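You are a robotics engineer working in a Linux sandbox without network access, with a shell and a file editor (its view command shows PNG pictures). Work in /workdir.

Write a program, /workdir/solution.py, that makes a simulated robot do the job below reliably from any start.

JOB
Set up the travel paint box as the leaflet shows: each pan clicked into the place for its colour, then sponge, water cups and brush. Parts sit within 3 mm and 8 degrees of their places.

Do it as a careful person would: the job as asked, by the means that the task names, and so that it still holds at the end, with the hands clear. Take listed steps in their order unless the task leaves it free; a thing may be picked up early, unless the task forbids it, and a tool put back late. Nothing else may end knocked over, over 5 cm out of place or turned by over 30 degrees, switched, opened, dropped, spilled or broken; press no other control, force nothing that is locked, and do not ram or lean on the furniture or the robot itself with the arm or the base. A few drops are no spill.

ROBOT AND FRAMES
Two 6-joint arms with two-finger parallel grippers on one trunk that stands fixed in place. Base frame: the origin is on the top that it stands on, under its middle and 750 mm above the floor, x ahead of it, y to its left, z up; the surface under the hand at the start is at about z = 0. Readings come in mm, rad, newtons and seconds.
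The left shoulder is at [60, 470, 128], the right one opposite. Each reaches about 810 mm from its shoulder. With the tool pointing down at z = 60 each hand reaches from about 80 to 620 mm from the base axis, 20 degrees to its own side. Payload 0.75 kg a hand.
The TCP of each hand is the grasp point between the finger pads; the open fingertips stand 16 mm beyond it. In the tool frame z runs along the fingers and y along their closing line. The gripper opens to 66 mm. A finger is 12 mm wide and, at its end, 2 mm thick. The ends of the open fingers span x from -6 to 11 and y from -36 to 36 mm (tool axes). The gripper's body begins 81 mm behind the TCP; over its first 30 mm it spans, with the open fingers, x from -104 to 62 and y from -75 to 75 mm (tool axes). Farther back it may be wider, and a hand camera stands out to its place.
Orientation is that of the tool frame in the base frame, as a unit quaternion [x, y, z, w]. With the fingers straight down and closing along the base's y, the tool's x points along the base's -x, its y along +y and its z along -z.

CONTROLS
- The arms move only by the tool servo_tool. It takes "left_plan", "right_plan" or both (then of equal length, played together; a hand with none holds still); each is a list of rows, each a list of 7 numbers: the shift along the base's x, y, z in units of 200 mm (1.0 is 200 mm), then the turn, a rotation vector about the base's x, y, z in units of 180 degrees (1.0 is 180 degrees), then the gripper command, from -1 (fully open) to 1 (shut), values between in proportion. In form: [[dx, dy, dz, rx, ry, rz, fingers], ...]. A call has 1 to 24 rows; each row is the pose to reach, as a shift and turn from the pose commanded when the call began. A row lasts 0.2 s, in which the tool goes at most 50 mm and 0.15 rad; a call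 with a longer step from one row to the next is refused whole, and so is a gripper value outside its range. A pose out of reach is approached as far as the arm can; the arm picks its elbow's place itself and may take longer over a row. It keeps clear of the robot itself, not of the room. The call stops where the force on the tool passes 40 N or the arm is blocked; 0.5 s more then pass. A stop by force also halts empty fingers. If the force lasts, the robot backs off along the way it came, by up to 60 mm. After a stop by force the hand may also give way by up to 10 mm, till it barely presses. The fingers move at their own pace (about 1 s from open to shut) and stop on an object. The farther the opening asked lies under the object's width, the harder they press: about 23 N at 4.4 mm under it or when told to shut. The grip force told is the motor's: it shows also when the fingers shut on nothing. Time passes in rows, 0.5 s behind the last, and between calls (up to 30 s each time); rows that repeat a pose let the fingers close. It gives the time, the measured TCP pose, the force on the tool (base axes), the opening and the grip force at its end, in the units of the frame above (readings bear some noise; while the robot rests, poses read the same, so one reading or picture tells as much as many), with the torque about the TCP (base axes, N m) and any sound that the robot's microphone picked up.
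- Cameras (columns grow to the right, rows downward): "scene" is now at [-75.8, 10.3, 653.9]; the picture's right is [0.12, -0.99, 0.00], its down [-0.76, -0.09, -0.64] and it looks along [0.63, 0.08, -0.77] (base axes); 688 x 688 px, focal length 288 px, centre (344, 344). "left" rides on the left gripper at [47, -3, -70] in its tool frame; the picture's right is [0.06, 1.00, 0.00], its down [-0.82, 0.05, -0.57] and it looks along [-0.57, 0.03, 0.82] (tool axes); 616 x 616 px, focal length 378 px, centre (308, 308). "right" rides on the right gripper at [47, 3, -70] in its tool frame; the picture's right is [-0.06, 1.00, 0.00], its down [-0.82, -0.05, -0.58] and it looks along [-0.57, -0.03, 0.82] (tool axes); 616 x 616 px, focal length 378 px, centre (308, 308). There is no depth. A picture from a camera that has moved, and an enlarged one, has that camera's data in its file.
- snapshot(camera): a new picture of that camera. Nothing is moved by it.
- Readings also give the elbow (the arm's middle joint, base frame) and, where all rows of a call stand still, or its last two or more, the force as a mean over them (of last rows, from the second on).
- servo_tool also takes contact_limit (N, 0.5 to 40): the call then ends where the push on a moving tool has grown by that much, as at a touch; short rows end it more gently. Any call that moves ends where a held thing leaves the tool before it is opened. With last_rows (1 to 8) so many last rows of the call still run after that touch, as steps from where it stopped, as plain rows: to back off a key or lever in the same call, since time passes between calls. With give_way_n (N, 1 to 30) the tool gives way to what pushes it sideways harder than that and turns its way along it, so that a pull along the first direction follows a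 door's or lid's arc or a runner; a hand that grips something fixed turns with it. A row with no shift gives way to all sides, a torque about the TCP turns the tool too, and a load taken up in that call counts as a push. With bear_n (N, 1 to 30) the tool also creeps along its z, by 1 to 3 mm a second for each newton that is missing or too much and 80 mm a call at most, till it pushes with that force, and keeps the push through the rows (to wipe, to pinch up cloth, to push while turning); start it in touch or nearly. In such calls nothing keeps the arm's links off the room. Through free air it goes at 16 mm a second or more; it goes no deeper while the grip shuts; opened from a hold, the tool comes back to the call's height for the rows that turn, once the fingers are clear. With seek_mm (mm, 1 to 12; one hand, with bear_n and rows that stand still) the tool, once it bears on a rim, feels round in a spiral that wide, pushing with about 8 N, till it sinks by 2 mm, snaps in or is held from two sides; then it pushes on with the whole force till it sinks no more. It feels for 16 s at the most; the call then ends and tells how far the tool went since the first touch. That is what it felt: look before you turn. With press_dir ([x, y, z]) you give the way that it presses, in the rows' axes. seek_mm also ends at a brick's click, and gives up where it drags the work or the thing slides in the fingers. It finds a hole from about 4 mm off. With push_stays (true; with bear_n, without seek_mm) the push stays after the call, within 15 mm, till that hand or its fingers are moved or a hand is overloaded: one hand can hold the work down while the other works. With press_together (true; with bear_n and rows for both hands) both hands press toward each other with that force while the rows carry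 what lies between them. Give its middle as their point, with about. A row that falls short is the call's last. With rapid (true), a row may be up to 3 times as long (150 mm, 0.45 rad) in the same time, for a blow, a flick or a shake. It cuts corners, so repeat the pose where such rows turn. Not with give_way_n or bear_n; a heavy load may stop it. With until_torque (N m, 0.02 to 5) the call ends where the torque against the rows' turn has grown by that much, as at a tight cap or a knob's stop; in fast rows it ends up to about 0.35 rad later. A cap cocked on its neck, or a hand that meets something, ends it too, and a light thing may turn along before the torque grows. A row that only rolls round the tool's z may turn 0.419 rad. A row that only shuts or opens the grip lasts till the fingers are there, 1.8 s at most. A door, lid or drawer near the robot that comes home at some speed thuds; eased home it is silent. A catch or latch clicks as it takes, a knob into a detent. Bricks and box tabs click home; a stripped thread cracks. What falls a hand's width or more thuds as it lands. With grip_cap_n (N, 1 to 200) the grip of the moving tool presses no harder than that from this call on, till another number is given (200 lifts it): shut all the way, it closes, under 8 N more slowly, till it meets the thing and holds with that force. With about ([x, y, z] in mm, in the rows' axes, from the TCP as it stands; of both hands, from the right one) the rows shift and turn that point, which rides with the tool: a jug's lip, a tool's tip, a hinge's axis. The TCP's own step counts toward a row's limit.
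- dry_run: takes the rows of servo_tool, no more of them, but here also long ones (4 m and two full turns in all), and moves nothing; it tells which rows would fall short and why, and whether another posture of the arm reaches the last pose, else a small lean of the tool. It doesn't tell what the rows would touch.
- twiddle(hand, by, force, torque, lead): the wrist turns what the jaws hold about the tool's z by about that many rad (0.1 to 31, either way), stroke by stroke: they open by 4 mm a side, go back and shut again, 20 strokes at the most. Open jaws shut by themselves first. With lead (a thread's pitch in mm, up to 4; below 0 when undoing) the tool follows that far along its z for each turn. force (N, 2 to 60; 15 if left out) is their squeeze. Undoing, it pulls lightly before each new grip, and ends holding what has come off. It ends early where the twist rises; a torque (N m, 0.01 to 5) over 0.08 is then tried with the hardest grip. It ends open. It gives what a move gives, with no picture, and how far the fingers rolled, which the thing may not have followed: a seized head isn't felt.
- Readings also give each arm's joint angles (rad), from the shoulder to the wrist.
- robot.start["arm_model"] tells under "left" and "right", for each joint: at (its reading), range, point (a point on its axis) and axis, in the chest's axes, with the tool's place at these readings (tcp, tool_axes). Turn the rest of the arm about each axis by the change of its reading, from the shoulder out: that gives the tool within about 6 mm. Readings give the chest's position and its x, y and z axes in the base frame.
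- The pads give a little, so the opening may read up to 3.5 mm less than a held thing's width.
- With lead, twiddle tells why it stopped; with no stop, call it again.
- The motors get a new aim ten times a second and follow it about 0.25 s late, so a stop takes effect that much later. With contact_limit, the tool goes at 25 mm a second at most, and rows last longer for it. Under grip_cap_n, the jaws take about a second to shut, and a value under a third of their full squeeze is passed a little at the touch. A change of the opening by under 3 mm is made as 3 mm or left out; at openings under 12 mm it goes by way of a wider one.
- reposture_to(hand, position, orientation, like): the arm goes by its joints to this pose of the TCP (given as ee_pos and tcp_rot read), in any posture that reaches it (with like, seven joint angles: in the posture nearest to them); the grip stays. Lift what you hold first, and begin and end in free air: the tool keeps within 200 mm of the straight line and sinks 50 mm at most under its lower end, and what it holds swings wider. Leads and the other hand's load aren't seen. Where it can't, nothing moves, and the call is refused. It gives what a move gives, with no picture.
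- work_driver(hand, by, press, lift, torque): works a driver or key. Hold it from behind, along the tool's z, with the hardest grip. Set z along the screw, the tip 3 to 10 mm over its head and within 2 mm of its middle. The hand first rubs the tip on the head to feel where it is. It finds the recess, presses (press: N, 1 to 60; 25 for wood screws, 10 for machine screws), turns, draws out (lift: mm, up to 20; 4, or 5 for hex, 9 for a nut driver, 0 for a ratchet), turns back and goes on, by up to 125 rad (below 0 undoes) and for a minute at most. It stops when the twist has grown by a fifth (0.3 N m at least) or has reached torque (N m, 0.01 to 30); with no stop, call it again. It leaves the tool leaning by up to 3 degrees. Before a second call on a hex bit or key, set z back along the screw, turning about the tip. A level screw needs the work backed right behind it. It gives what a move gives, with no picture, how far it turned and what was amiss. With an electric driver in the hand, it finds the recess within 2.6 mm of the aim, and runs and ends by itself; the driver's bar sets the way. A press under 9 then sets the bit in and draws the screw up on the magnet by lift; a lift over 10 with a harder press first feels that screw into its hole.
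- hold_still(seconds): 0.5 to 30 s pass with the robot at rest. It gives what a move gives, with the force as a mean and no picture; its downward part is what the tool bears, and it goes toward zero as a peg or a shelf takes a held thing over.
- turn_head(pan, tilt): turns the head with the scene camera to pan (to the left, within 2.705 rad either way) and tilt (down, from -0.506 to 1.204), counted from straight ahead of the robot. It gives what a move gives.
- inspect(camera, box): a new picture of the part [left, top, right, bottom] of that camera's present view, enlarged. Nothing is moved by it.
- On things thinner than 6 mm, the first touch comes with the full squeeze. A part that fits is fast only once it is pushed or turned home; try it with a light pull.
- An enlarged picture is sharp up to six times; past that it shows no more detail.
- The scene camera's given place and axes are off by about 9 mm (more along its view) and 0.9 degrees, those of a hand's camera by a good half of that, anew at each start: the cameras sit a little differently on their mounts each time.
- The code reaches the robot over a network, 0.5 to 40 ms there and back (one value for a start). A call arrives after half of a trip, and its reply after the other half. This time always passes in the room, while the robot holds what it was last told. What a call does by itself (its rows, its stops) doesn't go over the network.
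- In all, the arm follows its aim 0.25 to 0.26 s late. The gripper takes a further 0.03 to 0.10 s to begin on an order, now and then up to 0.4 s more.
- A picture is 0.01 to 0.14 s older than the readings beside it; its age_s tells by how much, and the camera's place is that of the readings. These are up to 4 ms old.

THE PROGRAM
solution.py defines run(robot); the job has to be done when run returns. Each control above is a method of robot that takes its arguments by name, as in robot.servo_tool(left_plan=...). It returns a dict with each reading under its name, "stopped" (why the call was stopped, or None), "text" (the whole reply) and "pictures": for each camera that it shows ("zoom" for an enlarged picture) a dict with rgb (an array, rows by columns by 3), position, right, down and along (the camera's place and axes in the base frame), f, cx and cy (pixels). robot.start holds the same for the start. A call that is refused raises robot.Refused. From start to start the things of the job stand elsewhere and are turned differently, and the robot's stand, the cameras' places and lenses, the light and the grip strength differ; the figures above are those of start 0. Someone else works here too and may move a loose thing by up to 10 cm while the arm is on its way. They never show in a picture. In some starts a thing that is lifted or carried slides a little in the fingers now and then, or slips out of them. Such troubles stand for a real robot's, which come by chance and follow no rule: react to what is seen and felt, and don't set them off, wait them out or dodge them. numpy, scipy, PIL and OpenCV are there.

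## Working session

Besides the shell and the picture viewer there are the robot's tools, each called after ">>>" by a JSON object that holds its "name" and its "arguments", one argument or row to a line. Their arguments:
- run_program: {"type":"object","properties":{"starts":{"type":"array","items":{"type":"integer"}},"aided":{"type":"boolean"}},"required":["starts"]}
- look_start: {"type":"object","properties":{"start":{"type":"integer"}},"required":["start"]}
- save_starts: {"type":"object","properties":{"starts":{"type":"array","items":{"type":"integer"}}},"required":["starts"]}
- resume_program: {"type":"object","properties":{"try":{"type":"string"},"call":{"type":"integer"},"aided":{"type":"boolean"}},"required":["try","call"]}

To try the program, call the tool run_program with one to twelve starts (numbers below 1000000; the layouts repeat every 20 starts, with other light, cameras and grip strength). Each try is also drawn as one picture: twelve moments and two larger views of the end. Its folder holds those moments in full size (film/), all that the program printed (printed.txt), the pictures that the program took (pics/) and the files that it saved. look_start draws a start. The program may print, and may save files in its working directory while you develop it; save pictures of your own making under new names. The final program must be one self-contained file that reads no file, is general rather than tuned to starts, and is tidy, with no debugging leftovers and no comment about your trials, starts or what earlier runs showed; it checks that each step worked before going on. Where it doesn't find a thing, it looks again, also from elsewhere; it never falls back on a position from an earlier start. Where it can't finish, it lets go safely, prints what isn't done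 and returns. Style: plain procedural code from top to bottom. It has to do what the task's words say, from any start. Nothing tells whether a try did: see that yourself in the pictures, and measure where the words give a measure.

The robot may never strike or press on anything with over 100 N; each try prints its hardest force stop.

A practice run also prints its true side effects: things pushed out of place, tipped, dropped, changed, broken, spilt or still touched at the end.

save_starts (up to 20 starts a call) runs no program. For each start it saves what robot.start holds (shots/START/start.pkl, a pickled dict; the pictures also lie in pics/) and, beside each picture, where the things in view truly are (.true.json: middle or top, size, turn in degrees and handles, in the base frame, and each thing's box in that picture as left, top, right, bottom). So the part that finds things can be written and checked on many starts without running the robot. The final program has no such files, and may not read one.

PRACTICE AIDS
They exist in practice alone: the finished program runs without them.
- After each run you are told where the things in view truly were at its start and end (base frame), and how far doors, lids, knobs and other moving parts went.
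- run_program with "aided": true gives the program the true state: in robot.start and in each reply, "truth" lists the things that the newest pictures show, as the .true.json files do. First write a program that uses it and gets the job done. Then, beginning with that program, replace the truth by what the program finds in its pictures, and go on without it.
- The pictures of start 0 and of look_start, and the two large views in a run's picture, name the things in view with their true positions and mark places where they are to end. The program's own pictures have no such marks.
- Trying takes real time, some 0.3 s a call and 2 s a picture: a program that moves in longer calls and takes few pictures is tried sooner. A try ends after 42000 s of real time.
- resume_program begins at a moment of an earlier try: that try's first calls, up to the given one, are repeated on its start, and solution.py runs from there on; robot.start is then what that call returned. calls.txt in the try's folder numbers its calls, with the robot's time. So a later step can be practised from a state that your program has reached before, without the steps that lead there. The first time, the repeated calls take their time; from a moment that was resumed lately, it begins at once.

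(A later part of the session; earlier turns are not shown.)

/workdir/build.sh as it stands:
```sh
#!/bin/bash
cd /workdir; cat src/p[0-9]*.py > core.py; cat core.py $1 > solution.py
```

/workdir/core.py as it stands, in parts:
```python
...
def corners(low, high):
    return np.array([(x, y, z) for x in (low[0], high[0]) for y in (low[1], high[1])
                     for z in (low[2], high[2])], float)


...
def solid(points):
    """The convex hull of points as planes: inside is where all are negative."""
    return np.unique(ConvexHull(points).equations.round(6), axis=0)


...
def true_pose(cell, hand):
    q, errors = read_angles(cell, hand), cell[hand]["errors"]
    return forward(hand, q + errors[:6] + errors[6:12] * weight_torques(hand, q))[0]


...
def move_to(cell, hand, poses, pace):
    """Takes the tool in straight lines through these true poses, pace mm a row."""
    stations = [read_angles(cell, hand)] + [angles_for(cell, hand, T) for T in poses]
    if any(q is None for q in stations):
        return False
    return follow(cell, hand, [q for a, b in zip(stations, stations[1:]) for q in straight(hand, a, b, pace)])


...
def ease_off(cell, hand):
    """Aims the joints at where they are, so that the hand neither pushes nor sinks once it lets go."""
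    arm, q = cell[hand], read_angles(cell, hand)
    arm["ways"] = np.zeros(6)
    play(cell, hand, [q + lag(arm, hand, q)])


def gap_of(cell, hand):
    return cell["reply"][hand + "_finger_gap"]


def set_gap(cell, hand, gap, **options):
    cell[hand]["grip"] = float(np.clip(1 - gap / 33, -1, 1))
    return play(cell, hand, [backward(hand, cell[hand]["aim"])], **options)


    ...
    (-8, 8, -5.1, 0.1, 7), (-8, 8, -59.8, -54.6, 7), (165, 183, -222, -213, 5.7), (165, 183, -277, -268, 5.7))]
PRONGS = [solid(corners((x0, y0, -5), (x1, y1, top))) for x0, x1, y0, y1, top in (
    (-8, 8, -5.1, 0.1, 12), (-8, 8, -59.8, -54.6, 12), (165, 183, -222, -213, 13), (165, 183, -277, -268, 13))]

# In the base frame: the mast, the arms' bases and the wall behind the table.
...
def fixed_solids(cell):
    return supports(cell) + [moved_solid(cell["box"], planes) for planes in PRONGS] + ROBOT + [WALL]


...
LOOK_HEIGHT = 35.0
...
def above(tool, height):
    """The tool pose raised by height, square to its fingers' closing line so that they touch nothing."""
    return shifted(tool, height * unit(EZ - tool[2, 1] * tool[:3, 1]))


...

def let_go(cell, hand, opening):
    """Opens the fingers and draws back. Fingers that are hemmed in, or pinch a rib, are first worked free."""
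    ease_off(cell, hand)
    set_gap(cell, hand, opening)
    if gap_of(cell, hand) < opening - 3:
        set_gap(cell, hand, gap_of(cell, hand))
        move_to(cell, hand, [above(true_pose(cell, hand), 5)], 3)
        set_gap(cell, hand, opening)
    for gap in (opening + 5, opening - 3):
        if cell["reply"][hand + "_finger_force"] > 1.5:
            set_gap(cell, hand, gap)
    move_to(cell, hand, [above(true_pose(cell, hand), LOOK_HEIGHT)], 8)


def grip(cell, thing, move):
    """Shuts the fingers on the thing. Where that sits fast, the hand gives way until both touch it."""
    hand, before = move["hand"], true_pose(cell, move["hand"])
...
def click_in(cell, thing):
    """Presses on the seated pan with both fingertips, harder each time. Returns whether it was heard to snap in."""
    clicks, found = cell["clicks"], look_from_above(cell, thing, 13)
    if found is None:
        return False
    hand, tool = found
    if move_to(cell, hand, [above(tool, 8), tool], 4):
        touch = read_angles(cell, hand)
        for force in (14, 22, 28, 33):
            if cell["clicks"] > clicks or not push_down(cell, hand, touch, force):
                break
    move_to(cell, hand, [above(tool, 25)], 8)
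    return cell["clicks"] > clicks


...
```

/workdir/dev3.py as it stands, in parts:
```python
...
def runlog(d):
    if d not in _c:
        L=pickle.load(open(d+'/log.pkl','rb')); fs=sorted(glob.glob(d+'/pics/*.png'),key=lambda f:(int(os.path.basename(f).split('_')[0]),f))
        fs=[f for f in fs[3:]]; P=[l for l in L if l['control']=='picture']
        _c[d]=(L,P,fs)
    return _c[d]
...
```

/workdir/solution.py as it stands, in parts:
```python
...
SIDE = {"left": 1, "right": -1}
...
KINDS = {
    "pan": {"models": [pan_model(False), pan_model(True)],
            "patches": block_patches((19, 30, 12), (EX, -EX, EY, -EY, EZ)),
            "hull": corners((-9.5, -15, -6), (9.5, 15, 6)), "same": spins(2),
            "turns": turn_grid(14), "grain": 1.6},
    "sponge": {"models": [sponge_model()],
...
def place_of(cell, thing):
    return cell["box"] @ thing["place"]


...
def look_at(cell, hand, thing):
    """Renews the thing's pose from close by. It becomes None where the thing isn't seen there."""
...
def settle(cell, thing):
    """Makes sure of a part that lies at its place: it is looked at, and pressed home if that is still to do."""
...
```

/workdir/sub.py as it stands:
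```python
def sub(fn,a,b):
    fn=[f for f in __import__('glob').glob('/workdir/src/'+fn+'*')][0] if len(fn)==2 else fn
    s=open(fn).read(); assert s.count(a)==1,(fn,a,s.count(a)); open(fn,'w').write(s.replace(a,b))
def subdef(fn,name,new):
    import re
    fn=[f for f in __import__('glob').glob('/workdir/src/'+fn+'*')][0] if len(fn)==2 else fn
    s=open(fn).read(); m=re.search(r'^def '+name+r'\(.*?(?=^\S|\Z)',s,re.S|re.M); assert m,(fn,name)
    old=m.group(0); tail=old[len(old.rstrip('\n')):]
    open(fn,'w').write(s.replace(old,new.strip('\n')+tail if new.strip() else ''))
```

```bash
cd /workdir && grep -n "INSTALL\|PICK\|CLICK\|stopped [^N]" runs/026_start140/trace.txt | sed -n 1,60p | grep -B3 -A8 "stopped" | head -30; echo; awk '/plan black/{f=1} f{print} /INSTALL black/{exit}' runs/026_start140/trace.txt; awk '/plan purple/{f=1} f{print} /INSTALL purple/{exit}' runs/026_start145/trace.txt
```

```text
316:  CLICK white True
317:== INSTALL white True cpu 10 real 883
326:  PICK black right w19 o32 tilt 22>10 final gap 18.3
350:      !! call 307 t=681 stopped stopped in row 3 (left hand): the force on the tool passed its limit at 43 N (the readings are from after the stop); the commanded pose is now the measured one heard None
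353:  CLICK black False
362:      !! call 317 t=695 stopped stopped in row 4 (left hand): the force on the tool passed its limit at 40 N (the readings are from after the stop); the commanded pose is now the measured one heard None
365:  CLICK black False
375:  PICK black left w19 o32 tilt 0>0 final gap 18.0
398:  CLICK black True
399:== INSTALL black True cpu 4 real 989
407:  PICK brown left w19 o32 tilt 0>0 final gap 18.3
430:  CLICK brown True
431:== INSTALL brown True cpu 1 real 1023
441:  PICK teal FAILED

 plan black  cpu 0 call 280 t=623
        travel left True [ 0.1  0.2 -0.9  0.   0.3 -0. ]
        travel right True [ 0.2 -0.1 -0.4 -0.2  0.2  0.3]
    look pic 87 black moved [ 0.9  2.2 -0.1 -2.4  2.7  1.8] at [ 260.4 -230.5   13.3] tilt 31 share 0.85 len 160 col 0.12
        gap 32 -> 32.1 0.1
        move True [ 1.9  1.7  1.2 -0.1 -0.   0.1] F [1.6 0.  2.5] z 32
        gap 0 -> 18.3 16.0
        move True [ 0.3 -0.4 -0.3  0.2 -0.3  0.2] F [ 0.1  0.8 -2.8] z 57
  PICK black right w19 o32 tilt 22>10 final gap 18.3
        travel right True [-1.8 -1.2 -0.7 -0.1  0.1 -0.1]
    held pic 88 [-0.3 -0.  -0.  -0.1  1.2 -0.4] share 0.71 len 143 gap 18.3
      box [ 0.5  0.3  0.5 -0.2  0.2 -0.3] share 0.74 len 976
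        move True [-0.4 -0.3 -0.9 -0.  -0.  -0. ] F [ 0.4 -1.   0.7] z 50
    held pic 89 [-0.6  0.  -0.5  0.1 -2.1 -0.7] share 0.78 len 134 gap 18.3
      box [-0.1  0.2  0.9 -0.3  0.3  0. ] share 0.74 len 789
      stop at -1.5
        move True [ 1.1  0.1  2.5  0.2 -0.3 -0.3] F [0.2 0.6 9.3] z 38
        gap 25 -> 25.2 0.0
        move True [-0.5 -0.2 -0.5 -0.1  0.2  0.1] F [-0.2 -0.4 -2.4] z 76
      LETGO dz 0.0 F 9.3 gap 18.3 ff 15.8 | dz -0.1 F 2.2 gap 18.3 ff 15.1 | dz -0.1 F -0.5 gap 25.2 ff 0.0
      box [-0.1  0.6  0.4 -0.2  0.2 -0. ] share 0.76 len 1214
      seated? black True [-2.5 -0.   0.9 -3.1  1.6 -0.2] share 0.75 len 138 col 0.29
    look pic 90 black SEATED
        travel right True [ 1.7 -0.1  0.2 -0.1 -0.  -0.1]
        travel left True [ 1.1 -2.   1.1  0.   0.1 -0.1]
      box [-0.3  0.3  0.9 -0.4 -0.1  0.3] share 0.77 len 964
      seated? black True [-0.5  0.6  2.1  0.9  5.5  0.9] share 0.77 len 197 col 0.04
    look pic 91 black SEATED
        move True [ 0.3 -1.4  3.1 -0.2 -0.3 -0.1] F [-0.1 -1.5 14.9] z 44
        push 14 True F [ 1.5 -2.8 21.9] [ 0.   0.1  0.1 -0.1 -0.1 -0. ]
        push 22 True F [ 2.6 -3.1 28.2] [-0.1  0.2  0.1 -0.1 -0.1 -0. ]
        push 28 True F [ 2.3 -1.8 34.9] [-0.1  0.2  0.1 -0.1 -0.1 -0. ]
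      !! call 307 t=681 stopped stopped in row 3 (left hand): the force on the tool passed its limit at 43 N (the readings are from after the stop); the commanded pose is now the measured one heard None
        push 33 False F [0.1 0.2 1.2] [-0.9  1.9 37.1  1.9  0.7 -0. ]
        move True [ 0.4 -0.3 -0.2 -0.  -0.3  0.1] F [ 2.9 -6.4  0.5] z 69
  CLICK black False
        travel left True [ 0.5  2.3 -0.5 -0.1 -0.  -0.2]
      box [ 0.2  0.2  1.2 -0.2 -0.1 -0.1] share 0.80 len 1007
      seated? black True [-0.5  0.6  1.9  0.9  5.2  1. ] share 0.83 len 178 col 0.08
    look pic 92 black SEATED
        move True [-0.7  0.3  3.1 -0.   0.2  0.2] F [ 1.  -0.5 11.1] z 44
        push 14 True F [ 2.7 -3.2 21.9] [-0.1  0.  -0.  -0.2 -0.   0. ]
        push 22 True F [ 1.7 -2.8 28. ] [-0.1  0.1 -0.  -0.2 -0.1  0. ]
        push 28 True F [ 1.3  1.  31.2] [-0.1  0.2  0.1 -0.2 -0.1  0.2]
      !! call 317 t=695 stopped stopped in row 4 (left hand): the force on the tool passed its limit at 40 N (the readings are from after the stop); the commanded pose is now the measured one heard None
        push 33 False F [-0.1 -0.1  0.6] [-0.3  1.6 37.8  1.5  0.9  0.1]
        move True [ 0.1  0.6 -1.6  0.2  0.1  0.2] F [-0.4  1.   1.9] z 69
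  CLICK black False
 plan black  cpu 0 call 320 t=698
        travel left True [-0.   0.1  0.7 -0.3 -0.1 -0. ]
      box [-0.1 -0.4  0.9 -0.3 -0.1 -0.2] share 0.75 len 1151
      seated? black False [-3.2  0.2  1.8  0.2  9.4 -0. ] share 0.92 len 214 col 0.15
    look pic 93 black moved [-3.8 -0.   1.6  0.4  0.   0.2] at [271.1  38.   23.9] tilt 0 share 0.83 len 185 col 0.16
        gap 32 -> 32.1 0.0
        move True [-0.   0.4  1.  -0.2 -0.  -0.3] F [ 1.2 -1.8  1.7] z 43
        gap 0 -> 18.0 15.4
        move True [-1.3 -0.3 -0.7  0.  -0.  -0.1] F [ 0.3  0.1 -3.1] z 68
  PICK black left w19 o32 tilt 0>0 final gap 18.0
        travel left True [-0.8 -0.2 -0.4 -0.2  0.2  0.1]
    held pic 94 [-2.7  0.  -1.7 -0.2  5.   0. ] share 0.66 len 151 gap 18.0
      box [ 0.2  0.7  0.9 -0.3 -0.1  0. ] share 0.78 len 1012
        move True [ 0.9 -0.6  0.9 -0.2  0.1  0.2] F [ 2.7 -6.1 -0.7] z 50
    held pic 95 [-1.5 -0.  -1.4  0.1 11.   0.1] share 0.92 len 151 gap 18.0
      box [-0.8 -0.3  1.1 -0.1  0.1  0.1] share 0.71 len 816
      stop at -1.5
        move True [ 0.3 -0.4  1.4  0.  -0.   0.2] F [2.8 0.  1.1] z 40
        gap 25 -> 25.2 0.0
        move True [-0.8 -0.5  0.4 -0.2  0.1 -0. ] F [ 0.1  0.2 -3.2] z 76
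      LETGO dz 0.0 F 1.1 gap 18.0 ff 15.9 | dz -0.1 F -2.7 gap 18.0 ff 16.3 | dz -0.1 F -1.1 gap 25.2 ff 0.0
      box [-0.  -0.2  0.8 -0.2  0.2 -0. ] share 0.76 len 1215
      seated? black True [ 0.1  0.2  0.7 -0.1 -0.3  0.8] share 0.95 len 193 col 0.20
    look pic 96 black SEATED
        travel left True [ 0.7  0.9  0.3 -0.1 -0.   0. ]
      box [ 0.3  0.5  1.1 -0.3 -0.1  0.2] share 0.78 len 960
      seated? black True [ 0.   0.4  0.9  0.7 -0.5  0.7] share 0.95 len 177 col 0.11
    look pic 97 black SEATED
        move True [ 1.7 -0.5  0.9 -0.2 -0.1  0. ] F [-0.2 -0.8  6.8] z 44
      !! call 339 t=731 stopped None heard snap
        push 14 True F [ 2.1 -2.8 19.1] [-0.   0.1 -1.2 -0.   0.  -0.2]
        move True [ 0.6 -0.7 -0.6 -0.1 -0.   0.4] F [-0.1  0.9 -3.1] z 69
  CLICK black True
== INSTALL black True cpu 4 real 989
 plan purple  cpu 0 call 59 t=123
        travel right True [-0.4 -0.9 -1.3 -0.2 -0.  -0.2]
    look pic 32 purple moved [-0.5  0.2 -1.9 -0.3 -0.7  0.4] at [ 377.1 -120.8   17.1] tilt 0 share 0.91 len 216 col 0.08
        gap 32 -> 32.0 0.1
        move True [-0.2  0.3 -0.4 -0.1 -0.1  0.3] F [0.1 0.  0.8] z 37
        gap 0 -> 18.2 15.7
        move True [ 0.4  0.2 -2.2 -0.4  0.  -0.2] F [-0.4  0.3 -2.2] z 62
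  PICK purple right w19 o32 tilt 10>10 final gap 18.1
        travel right True [-3.2 -0.7 -0.7  0.1  0.   0.1]
    held pic 33 [-1.  -0.1 -0.7 -0.2  0.2  0.4] share 0.88 len 162 gap 18.1
      box [-1.3 -0.1  1.3  0.5  0.2  0.1] share 0.78 len 723
        move True [-1.7  1.1 -1.6 -0.  -0.   0. ] F [1.  0.8 1.8] z 50
    held pic 34 [-0.9 -0.1 -1.2 -0.1 -0.1  0.4] share 0.87 len 162 gap 18.1
      box [ 0.1  0.1  1.7  0.1  0.1 -0.1] share 0.72 len 516
      stop at -1.5
        move True [ 0.4  1.1  1.1  0.1  0.1 -0.1] F [-0.5  0.8  8. ] z 39
        gap 25 -> 25.1 0.0
        move True [ 0.3  0.1 -0.3 -0.   0.   0.2] F [ 0.4  0.5 -3.3] z 79
      LETGO dz 0.0 F 8.0 gap 18.1 ff 16.1 | dz 4.2 F 0.0 gap 18.1 ff 15.6 | dz 3.9 F -0.7 gap 25.1 ff 0.0
      box [ 0.1  0.5  1.2  0.3 -0.1 -0.1] share 0.81 len 781
      seated? purple False [ 0.8  1.7  0.9  9.4  1.3 -1.2] share 0.89 len 172 col 0.16
    look pic 35 purple moved [  1.1   0.3  -0.1   1.1  -1.2 178.9] at [315.7  38.1  22. ] tilt 1 share 0.72 len 213 col 0.16
        travel right True [ 1.3  1.2 -2.9 -0.  -0.2 -0.1]
        travel left True [-1.1  0.5 -0.8 -0.2  0.  -0.3]
      box [ 0.4  0.5  1.1 -0.1 -0.3 -0.1] share 0.79 len 691
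      seated? purple False [ 0.5  1.8  1.7 11.9 -0.3 -0.6] share 0.82 len 205 col 0.12
    look pic 36 purple moved [-0.6  1.4  2.  11.3 -1.   0.3] at [315.1  39.5  24. ] tilt 12 share 0.82 len 101 col 0.12
  CLICK purple False
 plan purple  cpu 0 call 79 t=192
        travel left True [ 0.4 -0.7 -1.  -0.2 -0.2  0.1]
      box [-0.1  0.4  1.  -0.1 -0.3  0.1] share 0.82 len 1080
      seated? purple False [ 0.5  1.4  1.9  8.1 -0.3 -0.6] share 0.89 len 169 col 0.18
    look pic 37 purple moved [  0.1  -0.5  -0.1 -10.5   0.2   0.4] at [315.2  39.   23.9] tilt 1 share 0.68 len 218 col 0.18
        gap 32 -> 31.7 0.1
        move True [ 1.   0.6  1.5 -0.2 -0.1 -0.1] F [ 0.9 -1.1  1. ] z 43
        gap 0 -> 18.9 16.0
        move True [-0.6 -2.1 -2.2  0.3  0.4  0.4] F [-0.7 -0.1 -2.3] z 68
  PICK purple left w19 o32 tilt 1>0 final gap 18.9
        travel left True [ 0.9 -0.1 -0.6 -0.2  0.   0.3]
    held pic 38 [-0.6  0.5 -0.3  0.9 -1.7 -0.5] share 0.61 len 171 gap 18.9
      box [-0.  -0.3  0.7 -0.2 -0.5 -0.1] share 0.79 len 864
        move True [ 0.3  0.7 -0.6 -0.3 -0.2  0.2] F [-0.6 -1.3  1.8] z 52
    held pic 39 [-0.5  0.4 -0.3  1.3 -1.2 -0.5] share 0.67 len 170 gap 18.9
      box [-0.   0.1  1.  -0.1 -0.5  0.1] share 0.74 len 732
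      stop at -1.5
        move True [ 0.9  0.   1.9  0.1 -0.5  0.1] F [0.6 0.4 8. ] z 41
        gap 25 -> 24.8 0.0
        move True [-0.1  0.2 -1.9  0.2  0.2 -0.1] F [-0.8 -0.2 -2.8] z 78
      LETGO dz 0.0 F 8.0 gap 18.7 ff 15.5 | dz 0.1 F 1.0 gap 18.9 ff 16.1 | dz 0.1 F 0.4 gap 24.8 ff 0.0
      box [-0.4 -0.5  0.8 -0.1 -0.4 -0.1] share 0.77 len 959
      seated? purple False [  0.2  -0.8   1.6 -10.3   0.2  -0. ] share 0.90 len 171 col 0.10
    look pic 40 purple moved [-1.1 -0.2  0.  -0.6  1.2  0.2] at [314.6  37.3  22.8] tilt 1 share 0.74 len 215 col 0.10
        travel left True [-1.7  0.4  0.6 -0.1 -0.  -0.3]
      box [ 0.4  0.2  0.7 -0.2 -0.3 -0.1] share 0.79 len 699
      seated? purple True [ 0.1  0.5  1.7 -1.1 -0.5  0.4] share 0.66 len 184 col 0.11
    look pic 41 purple SEATED
        move True [ 0.5 -2.8  4.8 -0.7 -0.1 -0.2] F [-1.1  1.3 15. ] z 44
        push 14 True F [ 0.1  1.  25. ] [ 0.2  0.3 -0.2  0.   0.   0.2]
        push 22 True F [-2.   1.5 27.5] [ 0.4  2.2 -0.8  0.2  0.   0.2]
        push 28 True F [ 0.2 -1.1 35.8] [ 0.5  2.2 -0.8  0.2  0.   0.2]
      !! call 102 t=235 stopped stopped in row 4 (left hand): the force on the tool passed its limit at 40 N (the readings are from after the stop); the commanded pose is now the measured one heard None
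        push 33 False F [ 0.4 -1.8  1. ] [ 0.2  4.2 35.2  2.   1.1 -0.2]
        move True [0.2 0.  0.1 0.1 0.1 0.1] F [ 2.8 -4.4 -0.3] z 69
  CLICK purple False
        travel left True [ 0.3 -1.4  2.4  0.1  0.1 -0.2]
      box [ 0.3 -0.9  0.7 -0.2 -0.2  0.1] share 0.78 len 675
      seated? purple True [ 0.1  0.1  0.8  0.6 -0.1  0.1] share 0.90 len 187 col 0.12
    look pic 42 purple SEATED
        move True [-0.7 -1.1  1.6 -0.3 -0.   0.1] F [ 0.4 -0.2  6.6] z 44
      !! call 109 t=245 stopped None heard snap
        push 14 True F [ 4.4 -3.7 19.6] [ 0.8  0.3 -1.2 -0.1 -0.2 -0.1]
        move True [-1.3 -0.8 -2.4  0.2  0.   0.1] F [ 0.7  0.2 -2.7] z 69
  CLICK purple True
== INSTALL purple True cpu 5 real 387
```

```bash
cd /workdir && awk '/plan sponge/{f=1} f{print} /INSTALL sponge/{exit}' runs/026_start139/trace.txt | tail -42; python - <<'EOF'
import glob,re,collections
C=collections.Counter(); Z={True:[],False:[]}
for f in glob.glob('/workdir/runs/02[0-36]_*/trace.txt'):
    L=open(f).read().split('\n')
    for i,l in enumerate(L):
        if l.startswith('  CLICK'):
            j=i-1; pushes=[]; mv=None
            while not L[j].startswith('    look'):
                m=re.match(r'\s+push (\d+)',L[j])
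                if m: pushes.append(int(m.group(1)))
                if L[j].strip().startswith('move'): mv=L[j]
                j-=1
            ok=l.endswith('True'); C[ok,max(pushes,default=0)]+=1
            if mv and pushes: Z[ok].append(float(re.findall(r'-?\d+\.\d*',mv)[2]))
print(sorted(C.items()))
import numpy as np
print(np.percentile(Z[True],[0,50,90,99,100]),sorted(Z[False]))
EOF
```

```text
        move True [ 0.7  0.3 -0.6 -0.  -0.2 -0.2] F [-0.1  0.4 -2.6] z 85
      LETGO dz 0.0 F 5.6 gap 16.2 ff 5.0 | dz 0.0 F -0.2 gap 16.2 ff 4.9 | dz 0.1 F -0.5 gap 26.3 ff 0.1
    look pic 110 sponge moved [   0.9   -0.5    0.1    9.6 -179.7   -0.6] at [250.5 276.6  50.4] tilt 90 share 0.95 len 171 col 0.48
 plan sponge  cpu 3 call 417 t=876
        travel left True [-0.8  0.2 -0.2 -0.2  0.2 -0. ]
    look pic 111 sponge moved [  -3.2    6.8    2.8    1.4    0.4 -165.5] at [247.4 283.3  53.2] tilt 90 share 0.87 len 135 col 0.12
        gap 29 -> 29.1 0.0
        move True [-0.3 -1.1  0.9 -0.2  0.1 -0.2] F [ 0.3 -0.5  1.6] z 78
        gap 0 -> 12.9 5.8
        move True [ 0.6 -0.9  0.1  0.  -0.2 -0. ] F [-0.7  0.8 -2.2] z 103
  PICK sponge left w16 o29 tilt 60>30 final gap 12.6
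        travel left True [-0.2  1.  -0.7  0.2  0.  -0.3]
    held pic 112 [ 5.  -0.  -5.7 -0.   1.3 -0.1] share 0.95 len 123 gap 12.6
      box [ 0.6 -1.2 -0.3 -0.4 -0.2 -0.3] share 0.70 len 1256
        move True [ 0.1  1.  -0.3  0.   0.  -0.4] F [ 0.9 -1.5  1.2] z 44
    held pic 113 [ 5.  -0.1 -5.7 -0.1  1.2 -0.1] share 0.95 len 122 gap 12.6
      box [-0.3 -0.2  0.2 -0.7 -0.3  0.1] share 0.77 len 993
      stop at 3.0
        move True [-0.1  0.4  0.1 -0.  -0.2  0. ] F [-0.5  1.9  5.9] z 34
        gap 22 -> 11.5 0.0
        gap 11.5 -> 11.5 0.0
        move True [ 0.4  0.1  0.3  0.1 -0.  -0.1] F [-0.5 -0.1 -2.6] z 40
        gap 22 -> 22.4 0.0
        move True [ 0.  -0.   0.9  0.1 -0.3  0. ] F [-1.6  0.4 -3. ] z 76
      LETGO dz 0.0 F 5.9 gap 11.5 ff 9.2 | dz 0.1 F -0.2 gap 11.5 ff 8.3 | dz 0.1 F -1.9 gap 11.5 ff 0.0 | dz 0.2 F -1.5 gap 11.5 ff 0.0 | dz 5.5 F -2.6 gap 9.5 ff 25.7 | dz 6.0 F -1.6 gap 22.4 ff 0.0
      box [ 0.4  1.7  0.6  0.6 -0.5  0.2] share 0.70 len 1397
      seated? sponge True [ 0.3 -0.5 -0.8  0.4 -0.1 -0.1] share 0.94 len 176 col 0.10
    look pic 114 sponge SEATED
        travel left True [ 0.9 -0.3 -0.2  0.3 -0.1 -0.1]
      box [ 0.2 -1.5  1.   0.2 -0.  -0.1] share 0.81 len 306
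      seated? sponge True [ 0.1  1.  -0.8  0.3 -1.2  0.5] share 0.90 len 164 col 0.11
    look pic 115 sponge SEATED
        move True [ 0.8  1.   0.4  0.1 -0.   0.2] F [1.  0.2 3.9] z 49
        move True [ 0.5  0.9 -1.1  0.1  0.   0.3] F [ 0.1  0.7 -2.2] z 64
        move True [ 0.9 -0.4  0.6  0.1 -0.3 -0.2] F [1.  0.2 5.2] z 49
        move True [ 0.3 -0.6  0.2  0.1 -0.  -0.1] F [ 0.   0.2 -2.9] z 64
        move True [-0.2 -0.1 -0.9 -0.1 -0.1 -0.1] F [ 3.  -3.6  0.3] z 72
      box [-0.3 -0.1  0.8  0.2 -0.   0. ] share 0.64 len 403
      seated? sponge True [-0.7  2.2 -0.9  1.  -1.3  0.6] share 0.88 len 176 col 0.08
    look pic 116 sponge SEATED
  PAT sponge True
== INSTALL sponge True cpu 8 real 1081
[((False, 0), 82), ((False, 33), 3), ((True, 0), 2), ((True, 14), 477), ((True, 22), 100), ((True, 28), 1)]
[0.3  1.5  1.93 2.2  2.4 ] [3.1, 3.1, 4.8]
```

```bash
cd /workdir && cat > edit4.py <<'EOF'
from sub import *
sub('p6','''PRONGS = [solid(corners((x0, y0, -5), (x1, y1, top))) for x0, x1, y0, y1, top in (
    (-8, 8, -5.1, 0.1, 12), (-8, 8, -59.8, -54.6, 12), (165, 183, -222, -213, 13), (165, 183, -277, -268, 13))]
''','''
# What the fingers must also keep out of: the prongs of the brush rests, and the sponge holder with a margin.
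KEEP_OUT = [solid(corners((x0, y0, -5), (x1, y1, top))) for x0, x1, y0, y1, top in (
    (-8, 8, -5.1, 0.1, 12), (-8, 8, -59.8, -54.6, 12), (165, 183, -222, -213, 13), (165, 183, -277, -268, 13),
    (-41, 41, 84, 106, 5.3))]
''')
sub('p6','for planes in PRONGS]','for planes in KEEP_OUT]')
subdef('p9','let_go','''
def let_go(cell, hand, opening):
    """Opens the fingers and draws back. Fingers that are hemmed in, or pinch a rib, are first worked free."""
    ease_off(cell, hand)
    start = true_pose(cell, hand)
    for rise in (5, 9, 13, 17):
        set_gap(cell, hand, opening)
        if gap_of(cell, hand) > opening - 3:
            break
        set_gap(cell, hand, gap_of(cell, hand) - 3.5)
        move_to(cell, hand, [above(start, rise)], 3)
    for gap in (opening, opening + 5, opening - 3):
        if cell["reply"][hand + "_finger_force"] > 1.5:
            set_gap(cell, hand, gap)
    move_to(cell, hand, [above(start, LOOK_HEIGHT)], 8)
''')
sub('p9','(14, 22, 28, 33)','(14, 22, 28)')
EOF
python edit4.py && ./build.sh devhook.py && awk 'length>120' core.py; grep -n PRONGS core.py; sed -n 485,492p runs/026_start134/calls.txt | cut -c1-160;  grep -n "plan sponge" runs/026_start134/trace.txt runs/026_start139/trace.txt
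```

```text
485 1010.8 s snapshot
486 1012.9 s servo_tool
487 1012.9 s snapshot
488 1015.2 s servo_tool
489 1016.0 s servo_tool
490 1016.9 s servo_tool
491 1019.1 s servo_tool
492 1019.1 s snapshot
runs/026_start134/trace.txt:479: plan sponge  cpu 3 call 378 t=807
runs/026_start134/trace.txt:495: plan sponge  cpu 3 call 393 t=838
runs/026_start134/trace.txt:511: plan sponge  cpu 0 call 408 t=875
runs/026_start139/trace.txt:515: plan sponge  cpu 3 call 402 t=844
runs/026_start139/trace.txt:531: plan sponge  cpu 3 call 417 t=876
```

```bash
cd /workdir && export OMP_NUM_THREADS=1 OPENBLAS_NUM_THREADS=1 && cat > mkexp.py <<'EOF'
from dev3 import *
d='runs/026_start134'; L,P,fs=runlog(d); c=pickle.load(open(d+'/cell.pkl','rb'))
k=[k for k,x in enumerate(L) if x['control']=='picture' and x['n']==115][0]
x=L[k+1]; print(x['time'],x['left_finger_gap'])
for h in SIDE: c[h]['aim']=x['aim'][h]
c['left']['grip']=1.0; c['box']=L[k]['boxpose']; c['things']=L[k]['things']; c['sightings']=[]; c['head']={}
for t in c['things']: t['model']=None
open('solution.py','a').write('\nSRC=%r\n'%pickle.dumps(c)+'''
def run(robot):
    cell=pickle.loads(SRC); cell.update(robot=robot,reply=robot.start,box_missed=0)
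    for t in cell['things']: t['model']=KINDS[t['kind']]['models'][t['name']=='white']
    th=[t for t in cell['things'] if t['kind']=='sponge'][0]; th['T']=place_of(cell,th); th['pressed']=False
    let_go(cell,'left',22); look_at(cell,'left',th); settle(cell,th)
    print(open('trace.txt').read())
''')
EOF
python mkexp.py; grep -n "snapshot" runs/026_start134/calls.txt | awk '$2>880 && $2<915'; awk '$2>885 && $2<912' runs/026_start134/calls.txt
```

```text
899.9 11.8
420:420 889.6 s snapshot
422:422 891.9 s snapshot
425:425 896.2 s snapshot
418 886.6 s servo_tool
419 889.6 s servo_tool
420 889.6 s snapshot
421 891.9 s servo_tool
422 891.9 s snapshot
423 894.6 s servo_tool
424 896.2 s servo_tool
425 896.2 s snapshot
426 899.9 s servo_tool
427 900.7 s servo_tool
428 906.2 s servo_tool
429 907.0 s servo_tool
430 908.5 s servo_tool
```

>>> {"name": "resume_program", "arguments": {
  "try": "026_start134",
  "call": 426
}}

```text
start 134: the program ran to its end; ended at 952 s after 19 calls; force stops 0; side effects: pb sponge is still touched; picture: runs/027_start134/film.png
truly, at the start (base frame, mm): firm sponge block middle [174.0, 301.0, 8.0], turned 156.0 degrees; small water cup middle [408.0, -171.0, 27.0], turned -23.0 degrees; small water cup middle [260.0, -304.0, 27.0], turned -25.0 degrees; short travel brush middle [467.0, -222.0, 28.0], turned -90.0 degrees; white full pan middle [234.0, -166.0, 19.0], turned -27.0 degrees; yellow full pan middle [335.0, 240.0, 19.0], turned -174.0 degrees; orange full pan middle [526.0, -250.0, 19.0], turned -36.0 degrees; red full pan middle [423.0, 243.0, 19.0], turned 57.0 degrees; pink full pan middle [323.0, 152.0, 19.0], turned -119.0 degrees; purple full pan middle [281.0, -177.0, 19.0], turned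 35.0 degrees; blue full pan middle [170.0, 77.0, 6.0], turned -64.0 degrees; teal full pan middle [181.0, -177.0, 13.0], turned 111.0 degrees; green full pan middle [205.0, -257.0, 19.0], turned -5.0 degrees; brown full pan middle [377.0, 295.0, 19.0], turned 85.0 degrees; grey full pan middle [199.0, 224.0, 19.0], turned -27.0 degrees; black full pan middle [419.0, -314.0, 19.0], turned 118.0 degrees
truly, at the end (base frame, mm): firm sponge block middle [284.0, 92.0, 35.0], turned -1.0 degrees; small water cup middle [403.0, -167.0, 27.0], turned -24.0 degrees; small water cup middle [255.0, -299.0, 27.0], turned -26.0 degrees; short travel brush middle [461.0, -218.0, 28.0], turned -90.0 degrees; white full pan middle [314.0, 58.0, 21.0], turned 89.0 degrees; yellow full pan middle [314.0, 35.0, 21.0], turned 90.0 degrees; orange full pan middle [314.0, 12.0, 21.0], turned 90.0 degrees; red full pan middle [314.0, -11.0, 21.0], turned -91.0 degrees; pink full pan middle [314.0, -33.0, 21.0], turned 90.0 degrees; purple full pan middle [314.0, -56.0, 21.0], turned -90.0 degrees; blue full pan middle [260.0, 58.0, 21.0], turned -90.0 degrees; teal full pan middle [260.0, 35.0, 21.0], turned -91.0 degrees; green full pan middle [260.0, 12.0, 21.0], turned 90.0 degrees; brown full pan middle [260.0, -10.0, 21.0], turned 90.0 degrees; grey full pan middle [260.0, -33.0, 21.0], turned -90.0 degrees; black full pan middle [260.0, -56.0, 21.0], turned 90.0 degrees
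        gap 22 -> 12.2 0.1
        gap 8.7 -> 10.7 8.8
        move True [ 1.  -0.8 -5.9 -0.6  4.7 -0.5] F [ 0.6  2.8 15. ] z 40
        gap 22 -> 11.5 0.1
        gap 8.0 -> 10.7 12.0
        move True [  0.5  -0.8 -10.6  -0.8   5.5  -1. ] F [ 5.8 -2.6 17.9] z 44
        gap 22 -> 11.1 0.2
        gap 7.6 -> 10.4 13.8
        move True [  0.2  -0.9 -14.8  -0.6   5.7  -0.8] F [ 7.  -7.  13.1] z 48
        gap 22 -> 10.7 0.0
        gap 7.199999999999999 -> 10.0 15.7
        move True [ -0.1  -0.  -19.2  -0.2   5.7  -0.9] F [ 8.5 -7.4 10.5] z 52
        gap 22 -> 10.4 0.0
        move True [ -2.8   3.5 -34.4   1.6   6.7  -0.9] F [ 10.2 -11.4  -2. ] z 70
      LETGO dz 0.0 F 6.8 gap 11.8 ff 7.2 | dz -2.8 F 24.8 gap 11.5 ff 5.6 | dz -2.9 F 26.2 gap 12.2 ff 0.1 | dz -3.2 F 24.7 gap 10.7 ff 8.8 | dz -3.5 F 15.0 gap 10.7 ff 8.7 | dz -3.5 F 14.7 gap 11.5 ff 0.1 | dz -3.7 F 14.3 gap 10.7 ff 12.0 | dz -4.2 F 17.9 gap 10.4 ff 10.2 | dz -4.2 F 18.5 gap 11.1 ff 0.2 | dz -4.2 F 16.2 gap 10.4 ff 13.8 | dz -4.4 F 13.1 gap 10.0 ff 13.0 | dz -4.4 F 11.6 gap 10.7 ff 0.0 | dz -4.5 F 12.2 gap 10.0 ff 15.7 | dz -4.7 F 10.5 gap 10.0 ff 14.0 | dz -3.8 F 7.5 gap 10.4 ff 0.0
      box [-3.3  5.4  0.2  1.  -0.  -0.7] share 0.71 len 917
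      seated? sponge False [-0.1  0.4  1.   0.1  5.4  0.6] share 0.82 len 96 col 0.10
    look pic 3 sponge moved [ -1.8   0.5   7.8 -25.9  14.8   4.1] at [290.4  82.6  32.8] tilt 30 share 0.64 len 134 col 0.14
        travel left True [ -5.7   2.8 -29.1   6.6  -2.8  -0.9]
      box [-0.7  0.1  0.8  0.6  0.   0.2] share 0.59 len 563
      seated? sponge False [ 1.3 -0.8 -0.2  0.2  1.2  2. ] share 0.31 len 100 col 1.04
    look pic 4 sponge moved [-3.1  1.1  2.7  6.9 14.7 81. ] at [287.3  83.7  35.5] tilt 23 share 0.53 len 72 col 0.18
  PAT sponge False
```

```bash
cd /workdir && export OMP_NUM_THREADS=1 OPENBLAS_NUM_THREADS=1 && sed -i "s/c\[h\]\['aim'\]=x\['aim'\]\[h\]/c[h]['aim']=L[k+2]['aim'][h]/" mkexp.py && ./build.sh devhook.py && python mkexp.py
```

```text
899.9 11.8
```

>>> {"name": "resume_program", "arguments": {
  "try": "026_start134",
  "call": 426
}}

```text
start 134: the program ran to its end; ended at 932 s after 16 calls; force stops 0; side effects: none; picture: runs/028_start134/film.png
truly, at the start (base frame, mm): firm sponge block middle [174.0, 301.0, 8.0], turned 156.0 degrees; small water cup middle [408.0, -171.0, 27.0], turned -23.0 degrees; small water cup middle [260.0, -304.0, 27.0], turned -25.0 degrees; short travel brush middle [467.0, -222.0, 28.0], turned -90.0 degrees; white full pan middle [234.0, -166.0, 19.0], turned -27.0 degrees; yellow full pan middle [335.0, 240.0, 19.0], turned -174.0 degrees; orange full pan middle [526.0, -250.0, 19.0], turned -36.0 degrees; red full pan middle [423.0, 243.0, 19.0], turned 57.0 degrees; pink full pan middle [323.0, 152.0, 19.0], turned -119.0 degrees; purple full pan middle [281.0, -177.0, 19.0], turned 35.0 degrees; blue full pan middle [170.0, 77.0, 6.0], turned -64.0 degrees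; teal full pan middle [181.0, -177.0, 13.0], turned 111.0 degrees; green full pan middle [205.0, -257.0, 19.0], turned -5.0 degrees; brown full pan middle [377.0, 295.0, 19.0], turned 85.0 degrees; grey full pan middle [199.0, 224.0, 19.0], turned -27.0 degrees; black full pan middle [419.0, -314.0, 19.0], turned 118.0 degrees
truly, at the end (base frame, mm): firm sponge block middle [292.0, 86.0, 25.0], turned 90.0 degrees; small water cup middle [408.0, -171.0, 27.0], turned -23.0 degrees; small water cup middle [260.0, -304.0, 27.0], turned -25.0 degrees; short travel brush middle [466.0, -222.0, 28.0], turned -90.0 degrees; white full pan middle [319.0, 52.0, 21.0], turned 90.0 degrees; yellow full pan middle [319.0, 30.0, 21.0], turned 90.0 degrees; orange full pan middle [319.0, 7.0, 21.0], turned 90.0 degrees; red full pan middle [319.0, -16.0, 21.0], turned -91.0 degrees; pink full pan middle [319.0, -39.0, 21.0], turned 90.0 degrees; purple full pan middle [319.0, -62.0, 21.0], turned -90.0 degrees; blue full pan middle [265.0, 52.0, 21.0], turned -90.0 degrees; teal full pan middle [265.0, 30.0, 21.0], turned -91.0 degrees; green full pan middle [265.0, 7.0, 21.0], turned 90.0 degrees; brown full pan middle [265.0, -16.0, 21.0], turned 90.0 degrees; grey full pan middle [265.0, -39.0, 21.0], turned -90.0 degrees; black full pan middle [265.0, -62.0, 21.0], turned 90.0 degrees
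        gap 22 -> 13.3 0.0
        gap 9.8 -> 12.2 7.0
        move True [ 0.3  0.2 -1.9  0.1  0.2  0.1] F [-0.9  0.8 -2.9] z 43
        gap 22 -> 22.2 0.1
        move True [-0.   0.8 -0.3  0.1  0.   0.1] F [-0.5 -0.1 -2.8] z 73
      LETGO dz 0.0 F 6.8 gap 11.8 ff 7.2 | dz -0.1 F -0.6 gap 11.8 ff 6.7 | dz 0.0 F -2.0 gap 13.3 ff 0.0 | dz 0.0 F -0.4 gap 12.2 ff 7.0 | dz 3.0 F -2.9 gap 12.2 ff 6.4 | dz 4.1 F -2.8 gap 22.2 ff 0.1
      box [ 0.1  0.7  0.3  0.4 -0.3 -0.4] share 0.76 len 1625
      seated? sponge True [ 0.  -0.  -0.4 -0.2 -2.6 -0.1] share 0.92 len 173 col 0.08
    look pic 3 sponge SEATED
        travel left True [ 0.8  0.8 -1.6  0.1  0.   0.1]
      box [ 0.1  0.5  1.5 -0.2 -0.2 -0. ] share 0.59 len 594
      seated? sponge True [ 0.5 -0.6 -0.8  0.1 -1.1  0.7] share 0.90 len 167 col 0.17
    look pic 4 sponge SEATED
        move True [ 1.1  0.1  1.7  0.1 -0.   0.1] F [ 1.5 -0.9  2.6] z 49
        move True [-0.1  0.5 -0.3  0.2 -0.1  0.1] F [-0.1 -0.2 -3.1] z 64
        move True [ 0.4 -0.2  1.2 -0.4 -0.2  0.1] F [ 0.6 -0.8  4.4] z 49
        move True [-0.5  0.9  0.1 -0.2 -0.1 -0.1] F [-0.8  0.7 -2.6] z 64
        move True [ 0.8 -0.1 -2.1  0.   0.3 -0.1] F [ 2.6 -3.9  0.1] z 72
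      box [ 0.1 -2.1  1.   0.1  0.3 -0.1] share 0.67 len 512
      seated? sponge True [-0.2  2.  -1.1  0.4 -1.4  0.7] share 0.86 len 171 col 0.17
    look pic 5 sponge SEATED
  PAT sponge True
```

```bash
cd /workdir && ./build.sh devhook.py; for s in 117 125 143 145 141; do echo "--- $s"; awk '/plan brush/{f=1} f{print} /INSTALL brush/{exit}' runs/026_start$s/trace.txt | grep -v "  move\|travel\|gap \|seated? [a-z]* True\|seated? [a-z]* cup" | head -14 | cut -c1-170; done
```

```text
--- 117
 plan brush  cpu 0 call 453 t=906
    look pic 121 brush NOT THERE share 0.47 len 236 col 0.09
  PICK brush FAILED
      box [ 0.  -0.   0.3 -0.   0.   0. ] share 0.72 len 3215
identify pic 129 missing [] cpu 3
  clutter 10 [('brush', [467.0, -123.0, 28.0], 90)]
 plan brush  cpu 0 call 465 t=918
    look pic 130 brush moved [-1.3  2.2 -0.3  0.6  0.   0.1] at [ 465.9 -120.9   27.6] tilt 90 share 0.75 len 246 col 0.17
      box [-0.3 -0.2  0.6 -0.2  0.3  0.1] share 0.73 len 1280
      box [ 0.2  0.1  0.7 -0.2  0.3  0.1] share 0.72 len 1094
      stop at -1.5
      box [ 0.1 -0.   0.9  0.1  0.3 -0.1] share 0.74 len 1569
      seated? brush False [-0.5 -1.7 -0.   0.5  0.  -0.2] share 0.76 len 237 col 0.21
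    look pic 133 brush moved [ -0.4  -2.3   0.9  -1.4 179.9   0.5] at [290.7  91.7  30.7] tilt 89 share 0.75 len 246 col 0.21
--- 125
 plan brush  cpu 0 call 426 t=868
    look pic 117 brush NOT THERE share 0.42 len 244 col 0.07
  PICK brush FAILED
      box [ 0.  -0.   0.   0.3  0.  -0. ] share 0.78 len 3216
identify pic 125 missing [] cpu 2
  clutter 10 [('brush', [462.0, -126.0, 28.0], 90)]
 plan brush  cpu 0 call 438 t=881
    look pic 126 brush moved [-1.   1.1 -2.1  0.6 -0.   0.2] at [ 460.5 -124.5   25.9] tilt 90 share 0.67 len 231 col 0.20
      box [-0.2 -0.1  0.8  0.1  0.  -0.2] share 0.68 len 1226
      box [-0.1  0.2  0.9  0.2  0.1  0.1] share 0.68 len 1127
      stop at -1.5
      box [ 0.3 -0.4  0.7  0.2  0.1 -0. ] share 0.69 len 1331
    look pic 129 brush SEATED
== INSTALL brush True cpu 4 real 1038
--- 143
 plan brush  cpu 0 call 468 t=920
    look pic 126 brush NOT THERE share 0.47 len 233 col 0.10
  PICK brush FAILED
      box [ 0.1  0.   0.1 -0.2 -0.1  0. ] share 0.75 len 3214
identify pic 134 missing [] cpu 2
  clutter 10 [('brush', [469.0, -121.0, 28.0], 90)]
 plan brush  cpu 0 call 480 t=933
    look pic 135 brush moved [-1.2  1.1  0.4  1.1  0.   0.3] at [ 468.  -119.6   28.1] tilt 89 share 0.70 len 229 col 0.17
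      box [-0.2 -0.5  0.4 -0.4  0.1  0. ] share 0.73 len 1435
      box [ 0.4 -0.1  0.7 -0.4  0.1 -0.1] share 0.73 len 1150
      stop at -1.5
      box [-0.4  0.5  0.7 -0.3  0.2  0.2] share 0.70 len 1720
    look pic 138 brush SEATED
== INSTALL brush True cpu 5 real 1112
--- 145
 plan brush  cpu 0 call 485 t=927
    look pic 135 brush NOT THERE share 0.47 len 241 col 0.09
  PICK brush FAILED
      box [ 0.   0.   0.8 -0.   0.  -0. ] share 0.72 len 3218
identify pic 143 missing [] cpu 2
  clutter 10 [('brush', [462.0, -126.0, 28.0], 90)]
 plan brush  cpu 0 call 497 t=939
    look pic 144 brush moved [-1.4 -0.1 -1.8  0.5 -0.   0.2] at [ 460.3 -125.8   26.3] tilt 90 share 0.77 len 223 col 0.17
      box [-0.9 -0.4  0.8  0.   0.5  0.1] share 0.79 len 1304
      box [-0.1 -0.   0.5  0.   0.6 -0.1] share 0.76 len 1021
      stop at -1.5
      box [ 0.5 -0.2  0.9  0.2  0.5  0.1] share 0.77 len 1505
    look pic 147 brush SEATED
== INSTALL brush True cpu 4 real 1113
--- 141
 plan brush  cpu 0 call 492 t=987
    look pic 144 brush NOT THERE share 0.50 len 212 col 0.08
  PICK brush FAILED
      box [-0.1 -0.1  0.2  0.1 -0.   0. ] share 0.69 len 3411
identify pic 152 missing [] cpu 4
  clutter 9 [('brush', [466.0, -73.0, 28.0], 90)]
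 plan brush  cpu 0 call 504 t=1000
    look pic 153 brush moved [-1.3  1.7 -6.6  1.4  0.   0.3] at [464.6 -71.2  21.3] tilt 89 share 0.71 len 185 col 0.23
      box [-2.2 -1.   0.8  0.6  0.4 -0.1] share 0.73 len 1166
      box [ 0.2  0.   0.7  0.4  0.3 -0.1] share 0.73 len 1039
      stop at -1.5
      box [ 0.1  0.1  1.   0.7  0.5 -0. ] share 0.68 len 1589
      seated? brush False [ 0.1 -2.4 -0.1  0.5  0.  -0.1] share 0.67 len 234 col 0.28
    look pic 156 brush moved [   0.5   -2.7    2.1    0.9 -164.9   -2.1] at [286.2 140.1  30.8] tilt 89 share 0.71 len 185 col 0.28
```

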